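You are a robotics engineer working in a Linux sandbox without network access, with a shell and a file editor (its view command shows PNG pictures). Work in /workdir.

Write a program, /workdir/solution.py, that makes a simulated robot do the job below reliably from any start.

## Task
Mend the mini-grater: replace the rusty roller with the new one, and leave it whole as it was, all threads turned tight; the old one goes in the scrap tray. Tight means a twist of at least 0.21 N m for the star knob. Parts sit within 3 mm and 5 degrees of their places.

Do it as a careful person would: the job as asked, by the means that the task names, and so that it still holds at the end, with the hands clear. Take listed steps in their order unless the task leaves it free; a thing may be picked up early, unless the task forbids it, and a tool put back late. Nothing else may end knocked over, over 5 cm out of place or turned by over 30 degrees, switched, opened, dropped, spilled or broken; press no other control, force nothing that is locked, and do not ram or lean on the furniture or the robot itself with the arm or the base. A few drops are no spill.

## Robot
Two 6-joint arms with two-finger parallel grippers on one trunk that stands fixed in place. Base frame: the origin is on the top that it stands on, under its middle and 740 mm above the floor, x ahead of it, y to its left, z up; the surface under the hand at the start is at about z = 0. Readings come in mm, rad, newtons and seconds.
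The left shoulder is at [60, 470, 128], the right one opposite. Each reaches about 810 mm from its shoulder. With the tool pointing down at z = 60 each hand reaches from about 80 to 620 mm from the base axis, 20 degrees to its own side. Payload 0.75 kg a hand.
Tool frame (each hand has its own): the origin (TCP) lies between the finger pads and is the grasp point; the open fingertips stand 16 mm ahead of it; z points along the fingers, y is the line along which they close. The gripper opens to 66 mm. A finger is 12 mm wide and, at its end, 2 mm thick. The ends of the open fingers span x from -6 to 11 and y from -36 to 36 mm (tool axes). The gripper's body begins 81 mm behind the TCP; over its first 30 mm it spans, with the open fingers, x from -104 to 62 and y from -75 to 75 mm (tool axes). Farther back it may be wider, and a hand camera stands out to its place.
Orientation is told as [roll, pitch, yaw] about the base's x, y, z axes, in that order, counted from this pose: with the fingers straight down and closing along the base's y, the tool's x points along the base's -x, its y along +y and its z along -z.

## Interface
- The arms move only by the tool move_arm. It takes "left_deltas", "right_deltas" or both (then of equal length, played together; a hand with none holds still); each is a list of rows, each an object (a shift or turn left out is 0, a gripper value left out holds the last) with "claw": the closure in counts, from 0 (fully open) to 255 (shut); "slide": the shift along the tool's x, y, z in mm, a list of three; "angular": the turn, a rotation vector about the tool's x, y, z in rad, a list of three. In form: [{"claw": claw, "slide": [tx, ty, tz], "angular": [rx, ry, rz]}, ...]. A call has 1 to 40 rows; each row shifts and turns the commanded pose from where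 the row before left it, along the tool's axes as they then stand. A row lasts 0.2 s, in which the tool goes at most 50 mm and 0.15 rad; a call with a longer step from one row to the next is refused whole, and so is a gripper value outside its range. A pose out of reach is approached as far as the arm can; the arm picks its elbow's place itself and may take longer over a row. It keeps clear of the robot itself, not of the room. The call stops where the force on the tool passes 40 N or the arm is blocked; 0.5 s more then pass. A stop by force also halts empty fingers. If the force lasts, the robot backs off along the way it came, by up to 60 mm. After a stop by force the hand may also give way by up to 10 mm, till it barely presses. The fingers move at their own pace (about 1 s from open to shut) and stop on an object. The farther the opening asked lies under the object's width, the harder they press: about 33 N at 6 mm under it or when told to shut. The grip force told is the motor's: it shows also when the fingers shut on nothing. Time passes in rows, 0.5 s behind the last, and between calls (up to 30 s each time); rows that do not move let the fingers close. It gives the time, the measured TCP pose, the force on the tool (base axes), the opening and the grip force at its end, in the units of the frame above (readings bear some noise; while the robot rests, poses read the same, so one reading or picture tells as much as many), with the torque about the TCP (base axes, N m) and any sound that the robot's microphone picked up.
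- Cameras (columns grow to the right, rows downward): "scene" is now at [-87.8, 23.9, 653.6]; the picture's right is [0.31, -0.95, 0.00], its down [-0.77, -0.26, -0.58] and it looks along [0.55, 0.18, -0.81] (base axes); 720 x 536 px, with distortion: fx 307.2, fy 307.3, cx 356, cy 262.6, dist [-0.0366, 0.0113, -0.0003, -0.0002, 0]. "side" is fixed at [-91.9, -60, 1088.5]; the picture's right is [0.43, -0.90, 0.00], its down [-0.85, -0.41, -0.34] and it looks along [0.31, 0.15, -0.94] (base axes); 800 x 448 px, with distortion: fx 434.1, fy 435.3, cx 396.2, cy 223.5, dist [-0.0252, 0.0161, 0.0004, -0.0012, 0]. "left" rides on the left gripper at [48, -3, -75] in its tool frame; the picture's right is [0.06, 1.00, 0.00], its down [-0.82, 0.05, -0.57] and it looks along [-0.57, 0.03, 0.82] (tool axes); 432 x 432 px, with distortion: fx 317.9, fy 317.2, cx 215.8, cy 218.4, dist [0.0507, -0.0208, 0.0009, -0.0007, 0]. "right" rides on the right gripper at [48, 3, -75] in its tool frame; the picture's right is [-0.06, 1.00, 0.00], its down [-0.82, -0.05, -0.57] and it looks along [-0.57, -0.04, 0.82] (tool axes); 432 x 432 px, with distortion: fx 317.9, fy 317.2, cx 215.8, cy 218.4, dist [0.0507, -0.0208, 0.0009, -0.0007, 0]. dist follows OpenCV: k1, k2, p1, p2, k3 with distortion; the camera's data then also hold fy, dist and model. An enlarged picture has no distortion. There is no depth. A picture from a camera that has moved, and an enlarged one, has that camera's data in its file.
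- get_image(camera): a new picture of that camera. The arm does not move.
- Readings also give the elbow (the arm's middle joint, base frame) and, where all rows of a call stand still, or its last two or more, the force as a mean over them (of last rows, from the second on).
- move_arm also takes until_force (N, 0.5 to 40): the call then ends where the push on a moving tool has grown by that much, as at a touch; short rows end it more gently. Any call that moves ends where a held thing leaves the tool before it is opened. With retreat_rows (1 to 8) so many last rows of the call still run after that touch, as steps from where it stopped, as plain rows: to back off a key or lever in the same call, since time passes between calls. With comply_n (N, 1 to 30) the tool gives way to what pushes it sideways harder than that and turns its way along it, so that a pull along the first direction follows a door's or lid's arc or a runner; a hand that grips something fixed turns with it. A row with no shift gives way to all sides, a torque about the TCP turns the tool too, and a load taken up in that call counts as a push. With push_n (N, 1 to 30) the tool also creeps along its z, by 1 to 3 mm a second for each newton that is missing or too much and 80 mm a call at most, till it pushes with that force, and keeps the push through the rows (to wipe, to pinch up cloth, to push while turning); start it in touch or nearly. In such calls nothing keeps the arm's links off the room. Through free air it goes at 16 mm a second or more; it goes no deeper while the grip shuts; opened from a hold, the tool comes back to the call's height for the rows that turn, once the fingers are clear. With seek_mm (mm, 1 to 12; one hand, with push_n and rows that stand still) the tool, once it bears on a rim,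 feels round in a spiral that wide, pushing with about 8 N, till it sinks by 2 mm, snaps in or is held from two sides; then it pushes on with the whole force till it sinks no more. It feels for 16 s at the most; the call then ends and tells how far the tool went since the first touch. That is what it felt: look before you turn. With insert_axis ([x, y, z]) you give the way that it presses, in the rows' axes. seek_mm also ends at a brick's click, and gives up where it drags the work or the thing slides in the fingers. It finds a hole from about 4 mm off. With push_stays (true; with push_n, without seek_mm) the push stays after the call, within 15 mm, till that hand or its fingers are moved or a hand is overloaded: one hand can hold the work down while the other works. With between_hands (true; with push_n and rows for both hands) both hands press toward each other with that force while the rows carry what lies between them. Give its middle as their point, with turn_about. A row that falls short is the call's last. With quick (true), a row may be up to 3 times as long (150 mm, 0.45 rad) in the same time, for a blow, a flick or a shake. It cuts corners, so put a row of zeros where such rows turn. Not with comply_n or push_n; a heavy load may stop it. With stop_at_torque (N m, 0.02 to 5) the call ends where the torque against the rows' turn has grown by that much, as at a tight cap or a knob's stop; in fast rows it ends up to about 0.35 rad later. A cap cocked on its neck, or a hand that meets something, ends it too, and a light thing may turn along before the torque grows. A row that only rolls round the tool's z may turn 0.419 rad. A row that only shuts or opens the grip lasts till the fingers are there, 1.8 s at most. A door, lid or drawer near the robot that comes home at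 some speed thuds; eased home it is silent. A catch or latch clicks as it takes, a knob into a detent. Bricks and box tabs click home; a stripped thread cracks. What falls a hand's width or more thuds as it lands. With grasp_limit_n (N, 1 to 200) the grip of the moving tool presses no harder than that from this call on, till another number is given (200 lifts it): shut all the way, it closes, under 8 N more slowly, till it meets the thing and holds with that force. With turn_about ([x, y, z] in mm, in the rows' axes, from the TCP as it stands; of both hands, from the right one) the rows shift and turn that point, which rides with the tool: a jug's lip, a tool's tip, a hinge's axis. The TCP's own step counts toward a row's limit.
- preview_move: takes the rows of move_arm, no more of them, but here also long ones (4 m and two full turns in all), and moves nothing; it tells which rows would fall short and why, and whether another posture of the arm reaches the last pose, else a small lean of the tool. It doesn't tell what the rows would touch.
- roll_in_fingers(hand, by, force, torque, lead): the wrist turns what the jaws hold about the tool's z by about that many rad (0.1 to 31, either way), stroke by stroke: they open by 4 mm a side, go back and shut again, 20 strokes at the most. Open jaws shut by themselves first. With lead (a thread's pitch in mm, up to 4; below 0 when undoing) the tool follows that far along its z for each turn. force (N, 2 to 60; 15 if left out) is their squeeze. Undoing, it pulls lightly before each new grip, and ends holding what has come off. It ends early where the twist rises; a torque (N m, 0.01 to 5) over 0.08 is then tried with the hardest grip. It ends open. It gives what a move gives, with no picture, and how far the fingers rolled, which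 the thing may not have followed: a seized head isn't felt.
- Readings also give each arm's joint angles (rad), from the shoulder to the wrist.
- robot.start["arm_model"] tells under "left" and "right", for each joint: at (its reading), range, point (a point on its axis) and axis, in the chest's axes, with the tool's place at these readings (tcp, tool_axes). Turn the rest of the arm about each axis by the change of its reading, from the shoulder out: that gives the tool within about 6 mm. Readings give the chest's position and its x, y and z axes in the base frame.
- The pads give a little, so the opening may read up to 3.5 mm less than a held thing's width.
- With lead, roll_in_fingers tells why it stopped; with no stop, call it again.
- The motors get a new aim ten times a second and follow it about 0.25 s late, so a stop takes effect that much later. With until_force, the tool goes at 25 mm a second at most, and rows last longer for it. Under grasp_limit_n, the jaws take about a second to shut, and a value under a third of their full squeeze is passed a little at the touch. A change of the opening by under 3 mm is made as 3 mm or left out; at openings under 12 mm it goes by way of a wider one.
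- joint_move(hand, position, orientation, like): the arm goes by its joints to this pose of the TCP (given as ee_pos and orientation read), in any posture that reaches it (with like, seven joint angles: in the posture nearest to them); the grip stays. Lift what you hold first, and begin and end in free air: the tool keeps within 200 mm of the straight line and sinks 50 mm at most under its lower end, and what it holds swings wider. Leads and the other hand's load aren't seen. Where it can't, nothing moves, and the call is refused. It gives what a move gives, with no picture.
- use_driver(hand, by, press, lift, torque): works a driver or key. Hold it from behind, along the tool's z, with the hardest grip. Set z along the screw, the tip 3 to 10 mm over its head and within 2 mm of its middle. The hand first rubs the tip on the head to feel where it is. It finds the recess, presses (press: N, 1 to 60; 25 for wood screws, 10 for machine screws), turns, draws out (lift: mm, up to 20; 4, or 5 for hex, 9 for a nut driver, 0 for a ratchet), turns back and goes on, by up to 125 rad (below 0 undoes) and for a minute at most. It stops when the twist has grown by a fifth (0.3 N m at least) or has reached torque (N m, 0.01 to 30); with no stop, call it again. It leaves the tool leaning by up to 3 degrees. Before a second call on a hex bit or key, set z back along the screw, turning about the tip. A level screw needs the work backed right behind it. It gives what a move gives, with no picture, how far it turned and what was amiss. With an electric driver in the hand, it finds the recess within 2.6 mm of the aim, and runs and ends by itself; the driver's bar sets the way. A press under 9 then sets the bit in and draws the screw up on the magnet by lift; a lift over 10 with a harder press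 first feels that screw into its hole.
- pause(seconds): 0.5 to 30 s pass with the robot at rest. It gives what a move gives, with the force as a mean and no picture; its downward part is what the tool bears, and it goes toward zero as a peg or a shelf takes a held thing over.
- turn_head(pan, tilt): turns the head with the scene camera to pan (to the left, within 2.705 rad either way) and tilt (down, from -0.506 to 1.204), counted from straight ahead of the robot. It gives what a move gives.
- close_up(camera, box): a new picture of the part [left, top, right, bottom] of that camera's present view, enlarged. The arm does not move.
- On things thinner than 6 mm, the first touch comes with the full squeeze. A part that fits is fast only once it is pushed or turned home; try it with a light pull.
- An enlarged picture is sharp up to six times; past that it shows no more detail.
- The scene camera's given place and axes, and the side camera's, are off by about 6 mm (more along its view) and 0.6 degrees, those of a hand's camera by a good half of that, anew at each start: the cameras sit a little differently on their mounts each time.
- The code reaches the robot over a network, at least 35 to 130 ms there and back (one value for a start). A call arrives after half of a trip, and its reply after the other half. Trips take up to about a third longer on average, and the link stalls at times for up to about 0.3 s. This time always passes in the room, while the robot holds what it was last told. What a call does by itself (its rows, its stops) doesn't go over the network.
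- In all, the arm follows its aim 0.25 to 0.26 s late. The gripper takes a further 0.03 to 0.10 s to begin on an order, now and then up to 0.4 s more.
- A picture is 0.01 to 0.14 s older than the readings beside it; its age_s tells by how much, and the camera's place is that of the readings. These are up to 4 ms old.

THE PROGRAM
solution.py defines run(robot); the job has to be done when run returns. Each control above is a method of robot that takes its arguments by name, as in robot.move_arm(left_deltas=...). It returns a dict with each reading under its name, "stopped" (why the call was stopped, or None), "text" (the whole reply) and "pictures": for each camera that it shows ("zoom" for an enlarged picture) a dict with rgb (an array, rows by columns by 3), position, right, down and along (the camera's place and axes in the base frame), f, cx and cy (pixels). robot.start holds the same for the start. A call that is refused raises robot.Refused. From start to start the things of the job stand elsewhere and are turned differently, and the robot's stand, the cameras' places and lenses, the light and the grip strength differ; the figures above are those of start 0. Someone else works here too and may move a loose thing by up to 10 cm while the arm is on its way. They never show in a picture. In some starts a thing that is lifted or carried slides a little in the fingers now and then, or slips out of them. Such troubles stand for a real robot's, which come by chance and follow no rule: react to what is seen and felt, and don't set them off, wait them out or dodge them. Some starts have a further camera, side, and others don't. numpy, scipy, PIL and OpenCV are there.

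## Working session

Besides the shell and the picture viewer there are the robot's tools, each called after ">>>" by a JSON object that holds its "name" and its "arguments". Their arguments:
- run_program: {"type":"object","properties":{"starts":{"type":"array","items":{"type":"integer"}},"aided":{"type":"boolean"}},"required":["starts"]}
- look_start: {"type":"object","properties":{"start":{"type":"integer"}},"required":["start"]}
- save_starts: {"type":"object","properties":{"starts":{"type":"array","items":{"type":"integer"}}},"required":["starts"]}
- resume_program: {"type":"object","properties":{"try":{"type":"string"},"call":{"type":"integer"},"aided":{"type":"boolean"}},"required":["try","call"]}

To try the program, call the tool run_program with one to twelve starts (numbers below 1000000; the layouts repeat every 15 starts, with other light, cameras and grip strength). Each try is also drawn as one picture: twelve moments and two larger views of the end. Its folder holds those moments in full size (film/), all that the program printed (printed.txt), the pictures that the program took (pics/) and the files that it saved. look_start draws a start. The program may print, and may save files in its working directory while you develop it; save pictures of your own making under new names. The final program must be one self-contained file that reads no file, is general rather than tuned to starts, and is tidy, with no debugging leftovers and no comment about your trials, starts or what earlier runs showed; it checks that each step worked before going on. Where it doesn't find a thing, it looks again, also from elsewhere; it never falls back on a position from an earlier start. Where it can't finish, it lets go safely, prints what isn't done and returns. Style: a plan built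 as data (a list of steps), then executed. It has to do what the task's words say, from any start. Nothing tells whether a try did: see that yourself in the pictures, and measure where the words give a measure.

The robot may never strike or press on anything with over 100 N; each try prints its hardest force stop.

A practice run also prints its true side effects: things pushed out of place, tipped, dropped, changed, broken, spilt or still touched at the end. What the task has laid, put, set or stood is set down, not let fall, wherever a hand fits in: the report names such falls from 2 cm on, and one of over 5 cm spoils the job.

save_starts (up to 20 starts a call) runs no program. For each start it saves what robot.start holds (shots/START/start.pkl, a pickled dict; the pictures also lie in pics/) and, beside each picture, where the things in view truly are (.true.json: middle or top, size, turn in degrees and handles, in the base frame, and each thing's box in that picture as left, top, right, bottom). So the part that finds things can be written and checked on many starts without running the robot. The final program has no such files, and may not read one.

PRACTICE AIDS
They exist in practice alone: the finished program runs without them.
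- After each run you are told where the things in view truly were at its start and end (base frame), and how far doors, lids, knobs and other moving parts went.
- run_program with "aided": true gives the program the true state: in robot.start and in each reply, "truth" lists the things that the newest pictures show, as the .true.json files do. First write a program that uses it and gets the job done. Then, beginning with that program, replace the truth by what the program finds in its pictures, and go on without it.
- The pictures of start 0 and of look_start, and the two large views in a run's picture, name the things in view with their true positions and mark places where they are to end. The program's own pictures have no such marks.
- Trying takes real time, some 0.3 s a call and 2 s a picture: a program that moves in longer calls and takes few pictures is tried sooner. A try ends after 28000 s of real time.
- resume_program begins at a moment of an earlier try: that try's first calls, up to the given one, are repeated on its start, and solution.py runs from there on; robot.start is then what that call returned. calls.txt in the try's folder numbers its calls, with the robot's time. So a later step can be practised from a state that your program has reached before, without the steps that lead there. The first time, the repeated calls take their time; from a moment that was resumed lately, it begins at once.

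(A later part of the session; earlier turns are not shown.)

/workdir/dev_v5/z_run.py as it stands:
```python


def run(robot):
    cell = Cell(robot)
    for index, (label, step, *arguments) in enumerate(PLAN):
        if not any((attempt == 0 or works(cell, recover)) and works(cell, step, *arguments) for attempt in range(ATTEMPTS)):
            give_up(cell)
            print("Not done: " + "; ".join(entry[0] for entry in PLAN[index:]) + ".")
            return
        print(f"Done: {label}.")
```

>>> {"name": "run_program", "arguments": {"starts": [245]}}

```text
start 245: the program ran to its end; ended at 1408 s after 723 calls; force stops 0; side effects: none; picture: runs/049_start245/film.png
truly, at the start (base frame, mm): new roller middle [215.0, -326.0, 36.0], turned 31.0 degrees; red bearing clamp middle [265.0, -80.0, 86.0], turned -90.0 degrees; steel hopper middle [265.0, -80.0, 128.0], turned -90.0 degrees; star knob middle [265.0, 8.0, 104.0], turned -90.0 degrees; star knob middle [265.0, -168.0, 104.0], turned -90.0 degrees; rusty roller middle [266.0, -80.0, 74.0], turned -90.0 degrees; scrap tray top [245.0, 190.0, 16.0], turned -90.0 degrees; green grater frame middle [307.0, -80.0, 60.0], turned -90.0 degrees; roller rest middle [265.0, -330.0, 29.0], turned -90.0 degrees; beige work board middle [335.0, -80.0, 6.0], turned -90.0 degrees; scrap tray middle [245.0, 190.0, 25.0], turned -90.0 degrees
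truly, at the end (base frame, mm): new roller middle [264.0, -80.0, 74.0], turned -90.0 degrees; red bearing clamp middle [264.0, -80.0, 85.0], turned -90.0 degrees; steel hopper middle [265.0, -80.0, 128.0], turned -90.0 degrees; star knob middle [265.0, 8.0, 104.0], turned 81.0 degrees; star knob middle [265.0, -168.0, 104.0], turned 112.0 degrees; rusty roller middle [250.0, 190.0, 37.0], turned -89.0 degrees; scrap tray top [245.0, 190.0, 16.0], turned -90.0 degrees; roller rest middle [267.0, -329.0, 29.0], turned -90.0 degrees; scrap tray middle [245.0, 190.0, 25.0], turned -90.0 degrees; green grater frame middle [307.0, -80.0, 60.0], turned -90.0 degrees; beige work board middle [335.0, -80.0, 6.0], turned -90.0 degrees; grater leaflet middle [631.0, 115.0, 133.0], turned -89.0 degrees
                                                                                                                                                                                                                                                                                                                                                                                                                                                                                                                                                                                                                                                                                                                                                                                                                                                                                                                                                                                                                                                                                                                                                                                                                                                                                                                                                                                                                                                                                                                                                                                                                                                          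                                                                                                                                                                                                                                                                                                                                                                                                                                                                                                                                                                                                                                                                                                                                                                                                                                                                                                                                      end
```

```bash
cd /workdir; awk '/== call.*take off the clamp/{f=1} f{print} /== call.*scrap tray/{exit}' runs/049_start245/printed.txt | cut -c1-170; grep -c Trouble runs/049_start245/printed.txt; grep -A4 "stroke" runs/049_start245/printed.txt
```

```text
== call 324 t 668.4 v 40 take off the clamp
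   grip choice rusty roller left 2.52 85 18 0 [-0. -3.  4.]
   travel right [ 460.48 -216.63   70.99] [ 300. -330.  280.]
   travel left [298.31 331.01 278.86] [263.9  -83.12 122.9 ] [263.9  -83.12 114.  ]
   bearings left [263.61 -84.45 116.54] 0.86 294 [-1.11 -0.18  0.12  0.04 -0.49  0.43]
   lined up in 0 [0.19 0.41 0.17 0.22 0.12]
   draw -0.1,1.2,3.4|-12 -0.1,0.8,9.1|-11 -0.5,1.4,12.9|-11 0.7,-0.1,23.3|-2
   grip rusty roller 39.4 [0.66, 0.66] 175 [-0.55 -0.13 -0.08  0.11 -0.51  0.25]
   travel left [264.17 -83.08  98.64] [264.17 -83.08 117.25] [261.16 -42.27 143.43] [253.64  59.76 143.03] [244.12 189.    88.02]
   sight tray 0.98 30 0.21 0.0 [-1.16  0.01  3.08 -0.1  -0.11  0.29]
   sight tray 0.97 88 0.63 0.29 [ 0.23  0.06 -0.11  0.59  0.38  0.16]
   travel left [243.12 188.61  88.57] [244.35 189.05  88.33]
   sight tray 0.97 28 0.2 0.0 [-1.5  -0.03  2.76  0.08 -0.09  0.08]
   sight tray 0.98 88 0.63 0.29 [-0.31 -0.08 -0.19  0.58  0.67  0.17]
   travel left [244.37 190.03  87.39] [244.05 188.97  68.33]
   grip rusty roller 39.0 [0.71, 0.71] 172 [ 0.2  -0.62 -0.61 -0.2  -2.47 -0.54]
   lower -0.0,-0.1,4.9|4 -0.3,-0.9,0.5|5 0.5,-1.7,0.3|11
   sight rusty roller 0.94 138 0.62 0.23 [ 2.51  0.36  1.34  0.08 -0.   -0.14]
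== call 354 t 704.7 v 48 lay the rusty roller in the scrap tray
0
   stroke 35 -2 -0.21 0.07500000000000001
       -2 -0.14 0.5
       -4 0.09 1.4
       -7 0.15 1.5
       -9 0.19 1.5
--
   stroke 35 15 -0.21 0.07
       15 -0.09 0.6
       12 0.29 1.9
       10 0.26 1.8
       7 0.33 1.7
```

```bash
cd /workdir; python3 dev/final.py | grep -v "^unused in"; cp solution.py dev/final_v5.py.txt; grep -n "log(\|keep(\|open(\|pickle\|truth\|print(\|trail\|start [0-9]" solution.py; grep -n "#" solution.py | grep -v "# --" | cut -c1-170; tail -n 105 solution.py; timeout 300 env OMP_NUM_THREADS=1 python3 dev/mock.py a 2>&1 | grep -v "grip choice\|^Done" | cut -c1-120
```

```text
undefined set()
unused defs set()
unused attrs set()
long []
2063 lines
237:        level = np.log(cv2.GaussianBlur(self.rgb.astype(np.float32), (0, 0), 0.8) + 25)
2050:        print(f"Trouble: {trouble}.")
2061:            print("Not done: " + "; ".join(entry[0] for entry in PLAN[index:]) + ".")
2063:        print(f"Done: {label}.")
94:# Logarithmic lightness, red over green and yellow over blue: the usual values, and how far they vary.
413:BOARD = 12.0          # top of the work board
414:BOARD_HALF = 170, 430  # half its depth and width
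415:STUD = 88.0           # the studs stand this far to either side of the grater's middle
416:SEAT = 81.0           # the clamp lies on the pillars at this height
417:TRAY_FLOOR = 4.0      # thickness of the scrap tray's floor
418:TIP = 16.0            # the fingertips stand this far ahead of the TCP
419:TIP_X = 3.7           # and their middle this far along the tool's x
986:THREAD = 7.0          # a knob rises this far before it leaves its thread
987:STROKE = 60 * DEG     # the wrist turns a knob this far between two grips
988:TIGHT = 0.3           # N m beyond free running: safely over the 0.21 asked for
989:APPROACH = 36.0       # the hand looks from this far above where it grips
990:WORKPLACE = np.array([[30.0, -680.0], [540.0, 680.0]])   # corners of the part of the table that the hands reach
1922:        if T is None:  # the roller may hide the tray from the hand's camera
2049:    except Exception as trouble:  # whatever goes wrong, the hands must still get to let go safely


def screw_tight(cell, name):
    part = cell.parts[name]
    hand = nearest_hand(cell, part.T)
    tighten(cell, hand, part)
    check_seat(cell, hand, part, cell.frame.T @ part.seat)


def clear_away(cell):
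    for hand in cell.hands:
        cell.travel(hand, cell.home(hand), OPEN)


def inspect(cell):
    """With the hands out of the way: is the grater still there, and the rusty roller still in the tray?"""
    look_round(cell)
    scrap(cell, "rusty roller")
    clear_away(cell)


PLAN = [
    ("find the grater", look_round),
    ("calibrate the arms on the grater", calibrate),
    ("find the board, the tray, the new roller and its rest", survey),
    ("take off the left knob", take_off, "left knob"),
    ("take off the right knob", take_off, "right knob"),
    ("take off the hopper", take_off, "hopper"),
    ("take off the clamp", take_off, "clamp"),
    ("lay the rusty roller in the scrap tray", scrap, "rusty roller"),
    ("put in the new roller", put_on, "new roller"),
    ("put on the clamp", put_on, "clamp"),
    ("put on the hopper", put_on, "hopper"),
    ("put on the left knob", put_on, "left knob"),
    ("turn the left knob tight", screw_tight, "left knob"),
    ("put on the right knob", put_on, "right knob"),
    ("turn the right knob tight", screw_tight, "right knob"),
    ("look the work over with the hands clear", inspect),
]
ATTEMPTS = 8


# ---------------------------------------------------------------- carrying out the plan

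def back_off(cell, hand):
    """Takes the push out of the hand, and the hand up from whatever it is at."""
    if hand.load:
        hand.relax()
    elif hand.squeeze > 5:
        hand.fingers(min(OPEN, max(46, hand.width + 12)))
    if hand.pose[2, 3] < 220:
        hand.move(hand.within_reach(raised(hand.pose, 45)), pace=8)


def put_by(cell, hand):
    set_down(cell, hand, choose_spot(cell, hand))


def recover(cell, failures):
    """After a step has gone wrong: takes the hands up and away, and finds out where all loose things are now.

    After every third failure, what they hold is put by, to be taken afresh."""
    for hand in cell.hands:
        back_off(cell, hand)
    if cell.frame.T is not None:
        look_round(cell)
    for hand in cell.hands:
        if hand.load and failures % 3 == 0:
            put_by(cell, hand)


def put_down_here(cell, hand):
    hand.lower(hand.pose, hand.pose[2, 3])
    let_go(hand)


def give_up(cell):
    """Puts down what the hands still hold and takes them clear, as far as that can be done."""
    for hand in sorted(cell.hands, key=lambda hand: hand.load is None):
        for measure in (put_by, put_down_here):
            if hand.load:
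                works(cell, measure, hand)
        works(cell, back_off, hand)
    works(cell, clear_away)


def works(cell, step, *arguments):
    """Carries out a step; tells whether it worked, and prints why if it didn't."""
    try:
        step(cell, *arguments)
    except Exception as trouble:  # whatever goes wrong, the hands must still get to let go safely
        print(f"Trouble: {trouble}.")
        return False
    return True


def run(robot):
    cell = Cell(robot)
    for index, (label, step, *arguments) in enumerate(PLAN):
        attempts = ((k == 0 or works(cell, recover, k)) and works(cell, step, *arguments) for k in range(ATTEMPTS))
        if not any(attempts):
            give_up(cell)
            print("Not done: " + "; ".join(entry[0] for entry in PLAN[index:]) + ".")
            return
        print(f"Done: {label}.")
===== a
*** slip new roller
Trouble: the new roller slipped out of the fingers.
*** moved right knob
*** slip left knob
Trouble: the left knob slipped out of the fingers.
624 {'left knob': [0.0, 0.0, -0.06, 0.0, 0.0], 'right knob': [0.0, 0.0, -0.06, 0.0, 0.0], 'hopper': [-0.0, 0.0, 0.0, -0.
```

>>> {"name": "run_program", "arguments": {"starts": [249,250,251,252,253,254,255,256,257,258,259,260]}}

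```text
start 249: the program ran to its end; ended at 1387 s after 708 calls; force stops 0; side effects: none; picture: runs/050_start249/film.png
truly, at the start (base frame, mm): new roller middle [189.0, -208.0, 33.0], turned -170.0 degrees; red bearing clamp middle [265.0, 20.0, 86.0], turned -90.0 degrees; steel hopper middle [265.0, 20.0, 128.0], turned -90.0 degrees; star knob middle [265.0, 108.0, 104.0], turned -90.0 degrees; star knob middle [265.0, -68.0, 104.0], turned -90.0 degrees; rusty roller middle [266.0, 20.0, 74.0], turned -90.0 degrees; scrap tray top [245.0, 290.0, 16.0], turned -90.0 degrees; green grater frame middle [307.0, 20.0, 60.0], turned -90.0 degrees; roller rest middle [265.0, -230.0, 29.0], turned -90.0 degrees; scrap tray middle [245.0, 290.0, 25.0], turned -90.0 degrees; beige work board middle [335.0, 20.0, 6.0], turned -90.0 degrees; grater leaflet middle [635.0, 276.0, 133.0], turned -90.0 degrees
truly, at the end (base frame, mm): new roller middle [266.0, 20.0, 74.0], turned -90.0 degrees; red bearing clamp middle [267.0, 20.0, 85.0], turned -90.0 degrees; steel hopper middle [268.0, 20.0, 128.0], turned -90.0 degrees; star knob middle [267.0, 109.0, 104.0], turned 105.0 degrees; star knob middle [267.0, -67.0, 104.0], turned 138.0 degrees; rusty roller middle [250.0, 288.0, 37.0], turned -90.0 degrees; scrap tray top [246.0, 290.0, 16.0], turned -90.0 degrees; scrap tray middle [246.0, 290.0, 25.0], turned -90.0 degrees; roller rest middle [266.0, -229.0, 29.0], turned -90.0 degrees; grater leaflet middle [635.0, 276.0, 133.0], turned -90.0 degrees; green grater frame middle [309.0, 21.0, 60.0], turned -90.0 degrees; beige work board middle [336.0, 21.0, 6.0], turned -90.0 degrees
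Done: find the grater.
Done: calibrate the arms on the grater.
Done: find the board, the tray, the new roller and its rest.
Done: take off the left knob.
Done: take off the right knob.
Done: take off the hopper.
Done: take off the clamp.
Done: lay the rusty roller in the scrap tray.
Done: put in the new roller.
Done: put on the clamp.
Done: put on the hopper.
Done: put on the left knob.
Done: turn the left knob tight.
Done: put on the right knob.
Done: turn the right knob tight.
Done: look the work over with the hands clear.

start 250: the program ran to its end; ended at 1462 s after 700 calls; force stops 0; side effects: none; picture: runs/050_start250/film.png
truly, at the start (base frame, mm): new roller middle [194.0, -127.0, 33.0], turned 12.0 degrees; red bearing clamp middle [265.0, 120.0, 86.0], turned -90.0 degrees; steel hopper middle [265.0, 120.0, 128.0], turned -90.0 degrees; star knob middle [265.0, 208.0, 104.0], turned -90.0 degrees; star knob middle [265.0, 32.0, 104.0], turned -90.0 degrees; rusty roller middle [266.0, 120.0, 74.0], turned -90.0 degrees; scrap tray top [245.0, 390.0, 16.0], turned -90.0 degrees; scrap tray middle [245.0, 390.0, 25.0], turned -90.0 degrees; green grater frame middle [307.0, 120.0, 60.0], turned -90.0 degrees; beige work board middle [335.0, 120.0, 6.0], turned -90.0 degrees; grater leaflet middle [631.0, 367.0, 133.0], turned -92.0 degrees
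truly, at the end (base frame, mm): new roller middle [264.0, 121.0, 74.0], turned -90.0 degrees; red bearing clamp middle [264.0, 120.0, 85.0], turned -90.0 degrees; steel hopper middle [264.0, 121.0, 128.0], turned -91.0 degrees; star knob middle [265.0, 208.0, 104.0], turned -173.0 degrees; star knob middle [265.0, 32.0, 104.0], turned 79.0 degrees; rusty roller middle [249.0, 385.0, 37.0], turned -90.0 degrees; scrap tray top [245.0, 390.0, 16.0], turned -90.0 degrees; scrap tray middle [245.0, 390.0, 25.0], turned -90.0 degrees; green grater frame middle [307.0, 120.0, 60.0], turned -90.0 degrees; roller rest middle [265.0, -130.0, 29.0], turned -90.0 degrees; beige work board middle [335.0, 120.0, 6.0], turned -90.0 degrees; grater leaflet middle [631.0, 367.0, 133.0], turned -92.0 degrees
Done: find the grater.
Done: calibrate the arms on the grater.
Done: find the board, the tray, the new roller and its rest.
Done: take off the left knob.
Done: take off the right knob.
Done: take off the hopper.
Done: take off the clamp.
Done: lay the rusty roller in the scrap tray.
Done: put in the new roller.
Done: put on the clamp.
Done: put on the hopper.
Done: put on the left knob.
Done: turn the left knob tight.
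Done: put on the right knob.
Done: turn the right knob tight.
Done: look the work over with the hands clear.

start 251: the program ran to its end; ended at 1437 s after 721 calls; force stops 0; side effects: none; picture: runs/050_start251/film.png
truly, at the start (base frame, mm): new roller middle [172.0, -247.0, 33.0], turned -98.0 degrees; red bearing clamp middle [265.0, -30.0, 86.0], turned -90.0 degrees; steel hopper middle [265.0, -30.0, 128.0], turned -90.0 degrees; star knob middle [265.0, 58.0, 104.0], turned -90.0 degrees; star knob middle [265.0, -118.0, 104.0], turned -90.0 degrees; rusty roller middle [266.0, -30.0, 74.0], turned -90.0 degrees; scrap tray top [245.0, 240.0, 16.0], turned -90.0 degrees; green grater frame middle [307.0, -30.0, 60.0], turned -90.0 degrees; scrap tray middle [245.0, 240.0, 25.0], turned -90.0 degrees; roller rest middle [265.0, -280.0, 29.0], turned -90.0 degrees; beige work board middle [335.0, -30.0, 6.0], turned -90.0 degrees; grater leaflet middle [627.0, 241.0, 133.0], turned -91.0 degrees
truly, at the end (base frame, mm): new roller middle [264.0, -30.0, 74.0], turned -90.0 degrees; red bearing clamp middle [265.0, -31.0, 85.0], turned -90.0 degrees; steel hopper middle [265.0, -30.0, 128.0], turned -90.0 degrees; star knob middle [265.0, 58.0, 104.0], turned -45.0 degrees; star knob middle [265.0, -118.0, 104.0], turned 155.0 degrees; rusty roller middle [249.0, 237.0, 37.0], turned -90.0 degrees; scrap tray top [245.0, 240.0, 16.0], turned -90.0 degrees; roller rest middle [265.0, -280.0, 29.0], turned -90.0 degrees; scrap tray middle [245.0, 240.0, 25.0], turned -90.0 degrees; green grater frame middle [307.0, -30.0, 60.0], turned -90.0 degrees; grater leaflet middle [627.0, 241.0, 133.0], turned -91.0 degrees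; beige work board middle [335.0, -30.0, 6.0], turned -90.0 degrees
Done: find the grater.
Done: calibrate the arms on the grater.
Done: find the board, the tray, the new roller and its rest.
Done: take off the left knob.
Done: take off the right knob.
Done: take off the hopper.
Done: take off the clamp.
Done: lay the rusty roller in the scrap tray.
Done: put in the new roller.
Done: put on the clamp.
Done: put on the hopper.
Done: put on the left knob.
Done: turn the left knob tight.
Done: put on the right knob.
Done: turn the right knob tight.
Done: look the work over with the hands clear.

start 252: the program ran to its end; ended at 1399 s after 740 calls; force stops 0; side effects: none; picture: runs/050_start252/film.png
truly, at the start (base frame, mm): new roller middle [203.0, -259.0, 33.0], turned 80.0 degrees; red bearing clamp middle [265.0, -30.0, 86.0], turned -90.0 degrees; steel hopper middle [265.0, -30.0, 128.0], turned -90.0 degrees; star knob middle [265.0, 58.0, 104.0], turned -90.0 degrees; star knob middle [265.0, -118.0, 104.0], turned -90.0 degrees; rusty roller middle [266.0, -30.0, 74.0], turned -90.0 degrees; scrap tray top [245.0, 240.0, 16.0], turned -90.0 degrees; roller rest middle [265.0, -280.0, 29.0], turned -90.0 degrees; green grater frame middle [307.0, -30.0, 60.0], turned -90.0 degrees; beige work board middle [335.0, -30.0, 6.0], turned -90.0 degrees; scrap tray middle [245.0, 240.0, 25.0], turned -90.0 degrees
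truly, at the end (base frame, mm): new roller middle [264.0, -28.0, 74.0], turned -90.0 degrees; red bearing clamp middle [264.0, -28.0, 85.0], turned -90.0 degrees; steel hopper middle [265.0, -28.0, 128.0], turned -90.0 degrees; star knob middle [265.0, 59.0, 104.0], turned 94.0 degrees; star knob middle [265.0, -117.0, 104.0], turned 152.0 degrees; rusty roller middle [250.0, 236.0, 37.0], turned -90.0 degrees; scrap tray top [245.0, 240.0, 16.0], turned -90.0 degrees; roller rest middle [265.0, -279.0, 29.0], turned -90.0 degrees; scrap tray middle [245.0, 240.0, 25.0], turned -90.0 degrees; green grater frame middle [307.0, -29.0, 60.0], turned -90.0 degrees; beige work board middle [335.0, -29.0, 6.0], turned -90.0 degrees; grater leaflet middle [623.0, 207.0, 133.0], turned -88.0 degrees
Done: find the grater.
Done: calibrate the arms on the grater.
Done: find the board, the tray, the new roller and its rest.
Done: take off the left knob.
Done: take off the right knob.
Done: take off the hopper.
Done: take off the clamp.
Done: lay the rusty roller in the scrap tray.
Done: put in the new roller.
Done: put on the clamp.
Done: put on the hopper.
Done: put on the left knob.
Done: turn the left knob tight.
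Done: put on the right knob.
Done: turn the right knob tight.
Done: look the work over with the hands clear.

start 253: the program ran to its end; ended at 1531 s after 833 calls; force stops 0; side effects: none; picture: runs/050_start253/film.png
truly, at the start (base frame, mm): new roller middle [269.0, -329.0, 33.0], turned 160.0 degrees; red bearing clamp middle [265.0, 20.0, 86.0], turned -90.0 degrees; steel hopper middle [265.0, 20.0, 128.0], turned -90.0 degrees; star knob middle [265.0, 108.0, 104.0], turned -90.0 degrees; star knob middle [265.0, -68.0, 104.0], turned -90.0 degrees; rusty roller middle [266.0, 20.0, 74.0], turned -90.0 degrees; scrap tray top [245.0, 290.0, 16.0], turned -90.0 degrees; green grater frame middle [307.0, 20.0, 60.0], turned -90.0 degrees; beige work board middle [335.0, 20.0, 6.0], turned -90.0 degrees; roller rest middle [265.0, -230.0, 29.0], turned -90.0 degrees; scrap tray middle [245.0, 290.0, 25.0], turned -90.0 degrees; grater leaflet middle [628.0, 244.0, 133.0], turned -88.0 degrees
truly, at the end (base frame, mm): new roller middle [265.0, 22.0, 74.0], turned -90.0 degrees; red bearing clamp middle [266.0, 21.0, 85.0], turned -90.0 degrees; steel hopper middle [266.0, 20.0, 128.0], turned -90.0 degrees; star knob middle [266.0, 109.0, 104.0], turned 145.0 degrees; star knob middle [265.0, -67.0, 104.0], turned 154.0 degrees; rusty roller middle [250.0, 288.0, 37.0], turned -90.0 degrees; scrap tray top [245.0, 290.0, 16.0], turned -90.0 degrees; scrap tray middle [245.0, 290.0, 25.0], turned -90.0 degrees; roller rest middle [265.0, -230.0, 29.0], turned -90.0 degrees; grater leaflet middle [628.0, 244.0, 133.0], turned -88.0 degrees; green grater frame middle [308.0, 20.0, 60.0], turned -90.0 degrees; beige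 work board middle [335.0, 20.0, 6.0], turned -90.0 degrees
Done: find the grater.
Done: calibrate the arms on the grater.
Done: find the board, the tray, the new roller and its rest.
Done: take off the left knob.
Done: take off the right knob.
Done: take off the hopper.
Done: take off the clamp.
Done: lay the rusty roller in the scrap tray.
Done: put in the new roller.
Done: put on the clamp.
Trouble: the hopper does not go on.
Done: put on the hopper.
Done: put on the left knob.
Done: turn the left knob tight.
Done: put on the right knob.
Done: turn the right knob tight.
Done: look the work over with the hands clear.

start 254: the program ran to its end; ended at 1405 s after 698 calls; force stops 0; side effects: none; picture: runs/050_start254/film.png
truly, at the start (base frame, mm): new roller middle [200.0, -244.0, 33.0], turned 166.0 degrees; red bearing clamp middle [265.0, -30.0, 86.0], turned -90.0 degrees; steel hopper middle [265.0, -30.0, 128.0], turned -90.0 degrees; star knob middle [265.0, 58.0, 104.0], turned -90.0 degrees; star knob middle [265.0, -118.0, 104.0], turned -90.0 degrees; rusty roller middle [266.0, -30.0, 74.0], turned -90.0 degrees; scrap tray top [245.0, 240.0, 16.0], turned -90.0 degrees; green grater frame middle [307.0, -30.0, 60.0], turned -90.0 degrees; beige work board middle [335.0, -30.0, 6.0], turned -90.0 degrees; scrap tray middle [245.0, 240.0, 25.0], turned -90.0 degrees; roller rest middle [265.0, -280.0, 29.0], turned -90.0 degrees; grater leaflet middle [630.0, 191.0, 133.0], turned -90.0 degrees
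truly, at the end (base frame, mm): new roller middle [266.0, -29.0, 74.0], turned -90.0 degrees; red bearing clamp middle [266.0, -28.0, 85.0], turned -90.0 degrees; steel hopper middle [267.0, -29.0, 128.0], turned -90.0 degrees; star knob middle [266.0, 59.0, 104.0], turned 96.0 degrees; star knob middle [266.0, -117.0, 104.0], turned 140.0 degrees; rusty roller middle [250.0, 239.0, 37.0], turned -90.0 degrees; scrap tray top [246.0, 240.0, 16.0], turned -90.0 degrees; roller rest middle [266.0, -280.0, 29.0], turned -90.0 degrees; scrap tray middle [246.0, 240.0, 25.0], turned -90.0 degrees; green grater frame middle [309.0, -29.0, 60.0], turned -90.0 degrees; grater leaflet middle [630.0, 191.0, 133.0], turned -90.0 degrees; beige work board middle [336.0, -30.0, 6.0], turned -90.0 degrees
Done: find the grater.
Done: calibrate the arms on the grater.
Done: find the board, the tray, the new roller and its rest.
Done: take off the left knob.
Done: take off the right knob.
Done: take off the hopper.
Done: take off the clamp.
Done: lay the rusty roller in the scrap tray.
Done: put in the new roller.
Done: put on the clamp.
Done: put on the hopper.
Done: put on the left knob.
Done: turn the left knob tight.
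Done: put on the right knob.
Done: turn the right knob tight.
Done: look the work over with the hands clear.

start 255: the program ran to its end; ended at 1444 s after 712 calls; force stops 0; side effects: none; picture: runs/050_start255/film.png
truly, at the start (base frame, mm): new roller middle [204.0, -208.0, 33.0], turned -163.0 degrees; red bearing clamp middle [265.0, 20.0, 86.0], turned -90.0 degrees; steel hopper middle [265.0, 20.0, 128.0], turned -90.0 degrees; star knob middle [265.0, 108.0, 104.0], turned -90.0 degrees; star knob middle [265.0, -68.0, 104.0], turned -90.0 degrees; rusty roller middle [266.0, 20.0, 74.0], turned -90.0 degrees; scrap tray top [245.0, 290.0, 16.0], turned -90.0 degrees; green grater frame middle [307.0, 20.0, 60.0], turned -90.0 degrees; scrap tray middle [245.0, 290.0, 25.0], turned -90.0 degrees; beige work board middle [335.0, 20.0, 6.0], turned -90.0 degrees; roller rest middle [265.0, -230.0, 29.0], turned -90.0 degrees; grater leaflet middle [635.0, 260.0, 133.0], turned -90.0 degrees
truly, at the end (base frame, mm): new roller middle [265.0, 22.0, 74.0], turned -90.0 degrees; red bearing clamp middle [265.0, 21.0, 85.0], turned -90.0 degrees; steel hopper middle [265.0, 21.0, 128.0], turned -90.0 degrees; star knob middle [265.0, 108.0, 104.0], turned 103.0 degrees; star knob middle [265.0, -68.0, 104.0], turned 154.0 degrees; rusty roller middle [249.0, 295.0, 37.0], turned -90.0 degrees; scrap tray top [245.0, 290.0, 16.0], turned -90.0 degrees; scrap tray middle [245.0, 290.0, 25.0], turned -90.0 degrees; roller rest middle [266.0, -229.0, 29.0], turned -90.0 degrees; grater leaflet middle [635.0, 260.0, 133.0], turned -90.0 degrees; green grater frame middle [307.0, 20.0, 60.0], turned -90.0 degrees; beige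 work board middle [335.0, 20.0, 6.0], turned -90.0 degrees
Done: find the grater.
Done: calibrate the arms on the grater.
Done: find the board, the tray, the new roller and its rest.
Done: take off the left knob.
Done: take off the right knob.
Done: take off the hopper.
Done: take off the clamp.
Done: lay the rusty roller in the scrap tray.
Done: put in the new roller.
Done: put on the clamp.
Done: put on the hopper.
Done: put on the left knob.
Done: turn the left knob tight.
Done: put on the right knob.
Done: turn the right knob tight.
Done: look the work over with the hands clear.

start 256: the program ran to its end; ended at 1431 s after 712 calls; force stops 0; side effects: none; picture: runs/050_start256/film.png
truly, at the start (base frame, mm): new roller middle [180.0, -172.0, 33.0], turned 163.0 degrees; red bearing clamp middle [265.0, 120.0, 86.0], turned -90.0 degrees; steel hopper middle [265.0, 120.0, 128.0], turned -90.0 degrees; star knob middle [265.0, 208.0, 104.0], turned -90.0 degrees; star knob middle [265.0, 32.0, 104.0], turned -90.0 degrees; rusty roller middle [266.0, 120.0, 74.0], turned -90.0 degrees; scrap tray top [245.0, 390.0, 16.0], turned -90.0 degrees; green grater frame middle [307.0, 120.0, 60.0], turned -90.0 degrees; scrap tray middle [245.0, 390.0, 25.0], turned -90.0 degrees; beige work board middle [335.0, 120.0, 6.0], turned -90.0 degrees; grater leaflet middle [629.0, 409.0, 133.0], turned -88.0 degrees
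truly, at the end (base frame, mm): new roller middle [266.0, 120.0, 74.0], turned -90.0 degrees; red bearing clamp middle [267.0, 119.0, 85.0], turned -90.0 degrees; steel hopper middle [266.0, 119.0, 128.0], turned -90.0 degrees; star knob middle [266.0, 208.0, 104.0], turned 66.0 degrees; star knob middle [265.0, 32.0, 104.0], turned 156.0 degrees; rusty roller middle [250.0, 385.0, 37.0], turned -90.0 degrees; scrap tray top [246.0, 390.0, 16.0], turned -90.0 degrees; scrap tray middle [246.0, 390.0, 25.0], turned -90.0 degrees; green grater frame middle [308.0, 120.0, 60.0], turned -90.0 degrees; roller rest middle [265.0, -130.0, 29.0], turned -90.0 degrees; beige work board middle [335.0, 120.0, 6.0], turned -90.0 degrees; grater leaflet middle [629.0, 409.0, 133.0], turned -88.0 degrees
Done: find the grater.
Done: calibrate the arms on the grater.
Done: find the board, the tray, the new roller and its rest.
Done: take off the left knob.
Done: take off the right knob.
Done: take off the hopper.
Done: take off the clamp.
Done: lay the rusty roller in the scrap tray.
Done: put in the new roller.
Done: put on the clamp.
Done: put on the hopper.
Done: put on the left knob.
Done: turn the left knob tight.
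Done: put on the right knob.
Done: turn the right knob tight.
Done: look the work over with the hands clear.

start 257: the program ran to its end; ended at 1425 s after 721 calls; force stops 0; side effects: none; picture: runs/050_start257/film.png
truly, at the start (base frame, mm): new roller middle [205.0, -70.0, 33.0], turned 126.0 degrees; red bearing clamp middle [265.0, 120.0, 86.0], turned -90.0 degrees; steel hopper middle [265.0, 120.0, 128.0], turned -90.0 degrees; star knob middle [265.0, 208.0, 104.0], turned -90.0 degrees; star knob middle [265.0, 32.0, 104.0], turned -90.0 degrees; rusty roller middle [266.0, 120.0, 74.0], turned -90.0 degrees; scrap tray top [245.0, 390.0, 16.0], turned -90.0 degrees; scrap tray middle [245.0, 390.0, 25.0], turned -90.0 degrees; grater leaflet middle [621.0, 351.0, 133.0], turned -90.0 degrees; green grater frame middle [307.0, 120.0, 60.0], turned -90.0 degrees; beige work board middle [335.0, 120.0, 6.0], turned -90.0 degrees
truly, at the end (base frame, mm): new roller middle [264.0, 119.0, 74.0], turned -90.0 degrees; red bearing clamp middle [263.0, 121.0, 85.0], turned -90.0 degrees; steel hopper middle [263.0, 120.0, 128.0], turned -90.0 degrees; star knob middle [265.0, 208.0, 104.0], turned -40.0 degrees; star knob middle [264.0, 32.0, 104.0], turned 77.0 degrees; rusty roller middle [250.0, 390.0, 37.0], turned -89.0 degrees; scrap tray top [245.0, 390.0, 16.0], turned -90.0 degrees; scrap tray middle [245.0, 390.0, 25.0], turned -90.0 degrees; green grater frame middle [307.0, 120.0, 60.0], turned -90.0 degrees; roller rest middle [265.0, -130.0, 29.0], turned -90.0 degrees; beige work board middle [335.0, 120.0, 6.0], turned -90.0 degrees; grater leaflet middle [621.0, 351.0, 133.0], turned -90.0 degrees
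Done: find the grater.
Done: calibrate the arms on the grater.
Done: find the board, the tray, the new roller and its rest.
Done: take off the left knob.
Done: take off the right knob.
Done: take off the hopper.
Done: take off the clamp.
Done: lay the rusty roller in the scrap tray.
Done: put in the new roller.
Done: put on the clamp.
Done: put on the hopper.
Done: put on the left knob.
Done: turn the left knob tight.
Done: put on the right knob.
Done: turn the right knob tight.
Done: look the work over with the hands clear.

start 258: the program ran to its end; ended at 1408 s after 725 calls; force stops 0; side effects: none; picture: runs/050_start258/film.png
truly, at the start (base frame, mm): new roller middle [220.0, -265.0, 33.0], turned 86.0 degrees; red bearing clamp middle [265.0, -30.0, 86.0], turned -90.0 degrees; steel hopper middle [265.0, -30.0, 128.0], turned -90.0 degrees; star knob middle [265.0, 58.0, 104.0], turned -90.0 degrees; star knob middle [265.0, -118.0, 104.0], turned -90.0 degrees; rusty roller middle [266.0, -30.0, 74.0], turned -90.0 degrees; scrap tray top [245.0, 240.0, 16.0], turned -90.0 degrees; green grater frame middle [307.0, -30.0, 60.0], turned -90.0 degrees; roller rest middle [265.0, -280.0, 29.0], turned -90.0 degrees; scrap tray middle [245.0, 240.0, 25.0], turned -90.0 degrees; beige work board middle [335.0, -30.0, 6.0], turned -90.0 degrees; grater leaflet middle [635.0, 210.0, 133.0], turned -90.0 degrees
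truly, at the end (base frame, mm): new roller middle [266.0, -28.0, 74.0], turned -90.0 degrees; red bearing clamp middle [265.0, -29.0, 85.0], turned -90.0 degrees; steel hopper middle [266.0, -29.0, 128.0], turned -90.0 degrees; star knob middle [265.0, 58.0, 104.0], turned 126.0 degrees; star knob middle [265.0, -118.0, 104.0], turned 98.0 degrees; rusty roller middle [250.0, 237.0, 37.0], turned -91.0 degrees; scrap tray top [245.0, 240.0, 16.0], turned -90.0 degrees; roller rest middle [265.0, -280.0, 29.0], turned -90.0 degrees; scrap tray middle [245.0, 240.0, 25.0], turned -90.0 degrees; green grater frame middle [308.0, -30.0, 60.0], turned -90.0 degrees; beige work board middle [335.0, -30.0, 6.0], turned -90.0 degrees; grater leaflet middle [635.0, 210.0, 133.0], turned -90.0 degrees
Done: find the grater.
Done: calibrate the arms on the grater.
Done: find the board, the tray, the new roller and its rest.
Done: take off the left knob.
Done: take off the right knob.
Done: take off the hopper.
Done: take off the clamp.
Done: lay the rusty roller in the scrap tray.
Done: put in the new roller.
Done: put on the clamp.
Done: put on the hopper.
Done: put on the left knob.
Done: turn the left knob tight.
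Done: put on the right knob.
Done: turn the right knob tight.
Done: look the work over with the hands clear.

start 259: the program ran to its end; ended at 1498 s after 755 calls; force stops 0; side effects: none; picture: runs/050_start259/film.png
truly, at the start (base frame, mm): new roller middle [222.0, -342.0, 36.0], turned 38.0 degrees; red bearing clamp middle [265.0, -80.0, 86.0], turned -90.0 degrees; steel hopper middle [265.0, -80.0, 128.0], turned -90.0 degrees; star knob middle [265.0, 8.0, 104.0], turned -90.0 degrees; star knob middle [265.0, -168.0, 104.0], turned -90.0 degrees; rusty roller middle [266.0, -80.0, 74.0], turned -90.0 degrees; scrap tray top [245.0, 190.0, 16.0], turned -90.0 degrees; roller rest middle [265.0, -330.0, 29.0], turned -90.0 degrees; green grater frame middle [307.0, -80.0, 60.0], turned -90.0 degrees; beige work board middle [335.0, -80.0, 6.0], turned -90.0 degrees; scrap tray middle [245.0, 190.0, 25.0], turned -90.0 degrees
truly, at the end (base frame, mm): new roller middle [265.0, -82.0, 74.0], turned -90.0 degrees; red bearing clamp middle [264.0, -81.0, 85.0], turned -90.0 degrees; steel hopper middle [264.0, -80.0, 128.0], turned -90.0 degrees; star knob middle [265.0, 8.0, 104.0], turned 97.0 degrees; star knob middle [265.0, -168.0, 104.0], turned -175.0 degrees; rusty roller middle [248.0, 189.0, 37.0], turned -90.0 degrees; scrap tray top [245.0, 190.0, 16.0], turned -90.0 degrees; roller rest middle [268.0, -328.0, 29.0], turned -91.0 degrees; scrap tray middle [245.0, 190.0, 25.0], turned -90.0 degrees; green grater frame middle [307.0, -80.0, 60.0], turned -90.0 degrees; beige work board middle [335.0, -80.0, 6.0], turned -90.0 degrees; grater leaflet middle [632.0, 172.0, 133.0], turned -90.0 degrees
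Done: find the grater.
Done: calibrate the arms on the grater.
Done: find the board, the tray, the new roller and its rest.
Done: take off the left knob.
Done: take off the right knob.
Done: take off the hopper.
Done: take off the clamp.
Done: lay the rusty roller in the scrap tray.
Done: put in the new roller.
Done: put on the clamp.
Done: put on the hopper.
Done: put on the left knob.
Done: turn the left knob tight.
Trouble: the right knob is not where it was.
Done: put on the right knob.
Done: turn the right knob tight.
Done: look the work over with the hands clear.

start 260: the program ran to its end; ended at 1419 s after 722 calls; force stops 0; side effects: none; picture: runs/050_start260/film.png
truly, at the start (base frame, mm): new roller middle [215.0, -326.0, 36.0], turned 31.0 degrees; red bearing clamp middle [265.0, -80.0, 86.0], turned -90.0 degrees; steel hopper middle [265.0, -80.0, 128.0], turned -90.0 degrees; star knob middle [265.0, 8.0, 104.0], turned -90.0 degrees; star knob middle [265.0, -168.0, 104.0], turned -90.0 degrees; rusty roller middle [266.0, -80.0, 74.0], turned -90.0 degrees; scrap tray top [245.0, 190.0, 16.0], turned -90.0 degrees; green grater frame middle [307.0, -80.0, 60.0], turned -90.0 degrees; roller rest middle [265.0, -330.0, 29.0], turned -90.0 degrees; beige work board middle [335.0, -80.0, 6.0], turned -90.0 degrees; scrap tray middle [245.0, 190.0, 25.0], turned -90.0 degrees
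truly, at the end (base frame, mm): new roller middle [265.0, -81.0, 74.0], turned -90.0 degrees; red bearing clamp middle [265.0, -81.0, 85.0], turned -90.0 degrees; steel hopper middle [265.0, -81.0, 128.0], turned -90.0 degrees; star knob middle [265.0, 7.0, 104.0], turned 126.0 degrees; star knob middle [265.0, -169.0, 104.0], turned 109.0 degrees; rusty roller middle [252.0, 188.0, 37.0], turned -90.0 degrees; scrap tray top [245.0, 189.0, 16.0], turned -90.0 degrees; roller rest middle [268.0, -329.0, 29.0], turned -91.0 degrees; scrap tray middle [245.0, 189.0, 25.0], turned -90.0 degrees; green grater frame middle [308.0, -81.0, 60.0], turned -90.0 degrees; beige work board middle [335.0, -80.0, 6.0], turned -90.0 degrees; grater leaflet middle [631.0, 115.0, 133.0], turned -89.0 degrees
Done: find the grater.
Done: calibrate the arms on the grater.
Done: find the board, the tray, the new roller and its rest.
Done: take off the left knob.
Done: take off the right knob.
Done: take off the hopper.
Done: take off the clamp.
Done: lay the rusty roller in the scrap tray.
Done: put in the new roller.
Done: put on the clamp.
Done: put on the hopper.
Done: put on the left knob.
Done: turn the left knob tight.
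Done: put on the right knob.
Done: turn the right knob tight.
Done: look the work over with the hands clear.
```

```bash
cd /workdir && cmp solution.py dev/final_v5.py.txt && echo same && python3 -m py_compile solution.py && wc -l solution.py && ls runs/050_start253 | head -20
```

```text
same
2063 solution.py
calls.txt
film
film.png
pics
printed.txt
solution.py
```

View /workdir/runs/050_start253/film.png

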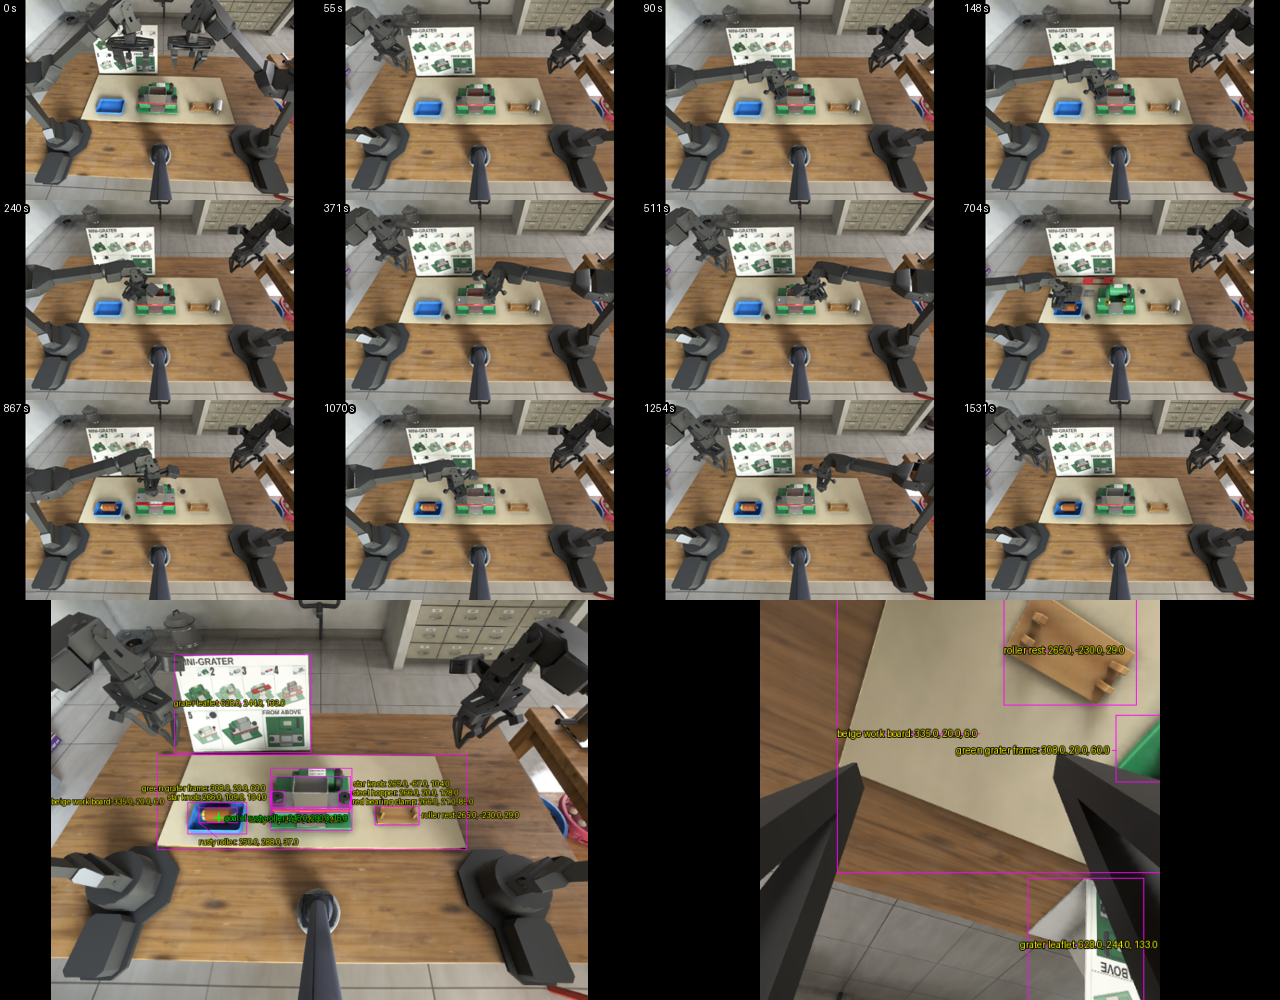

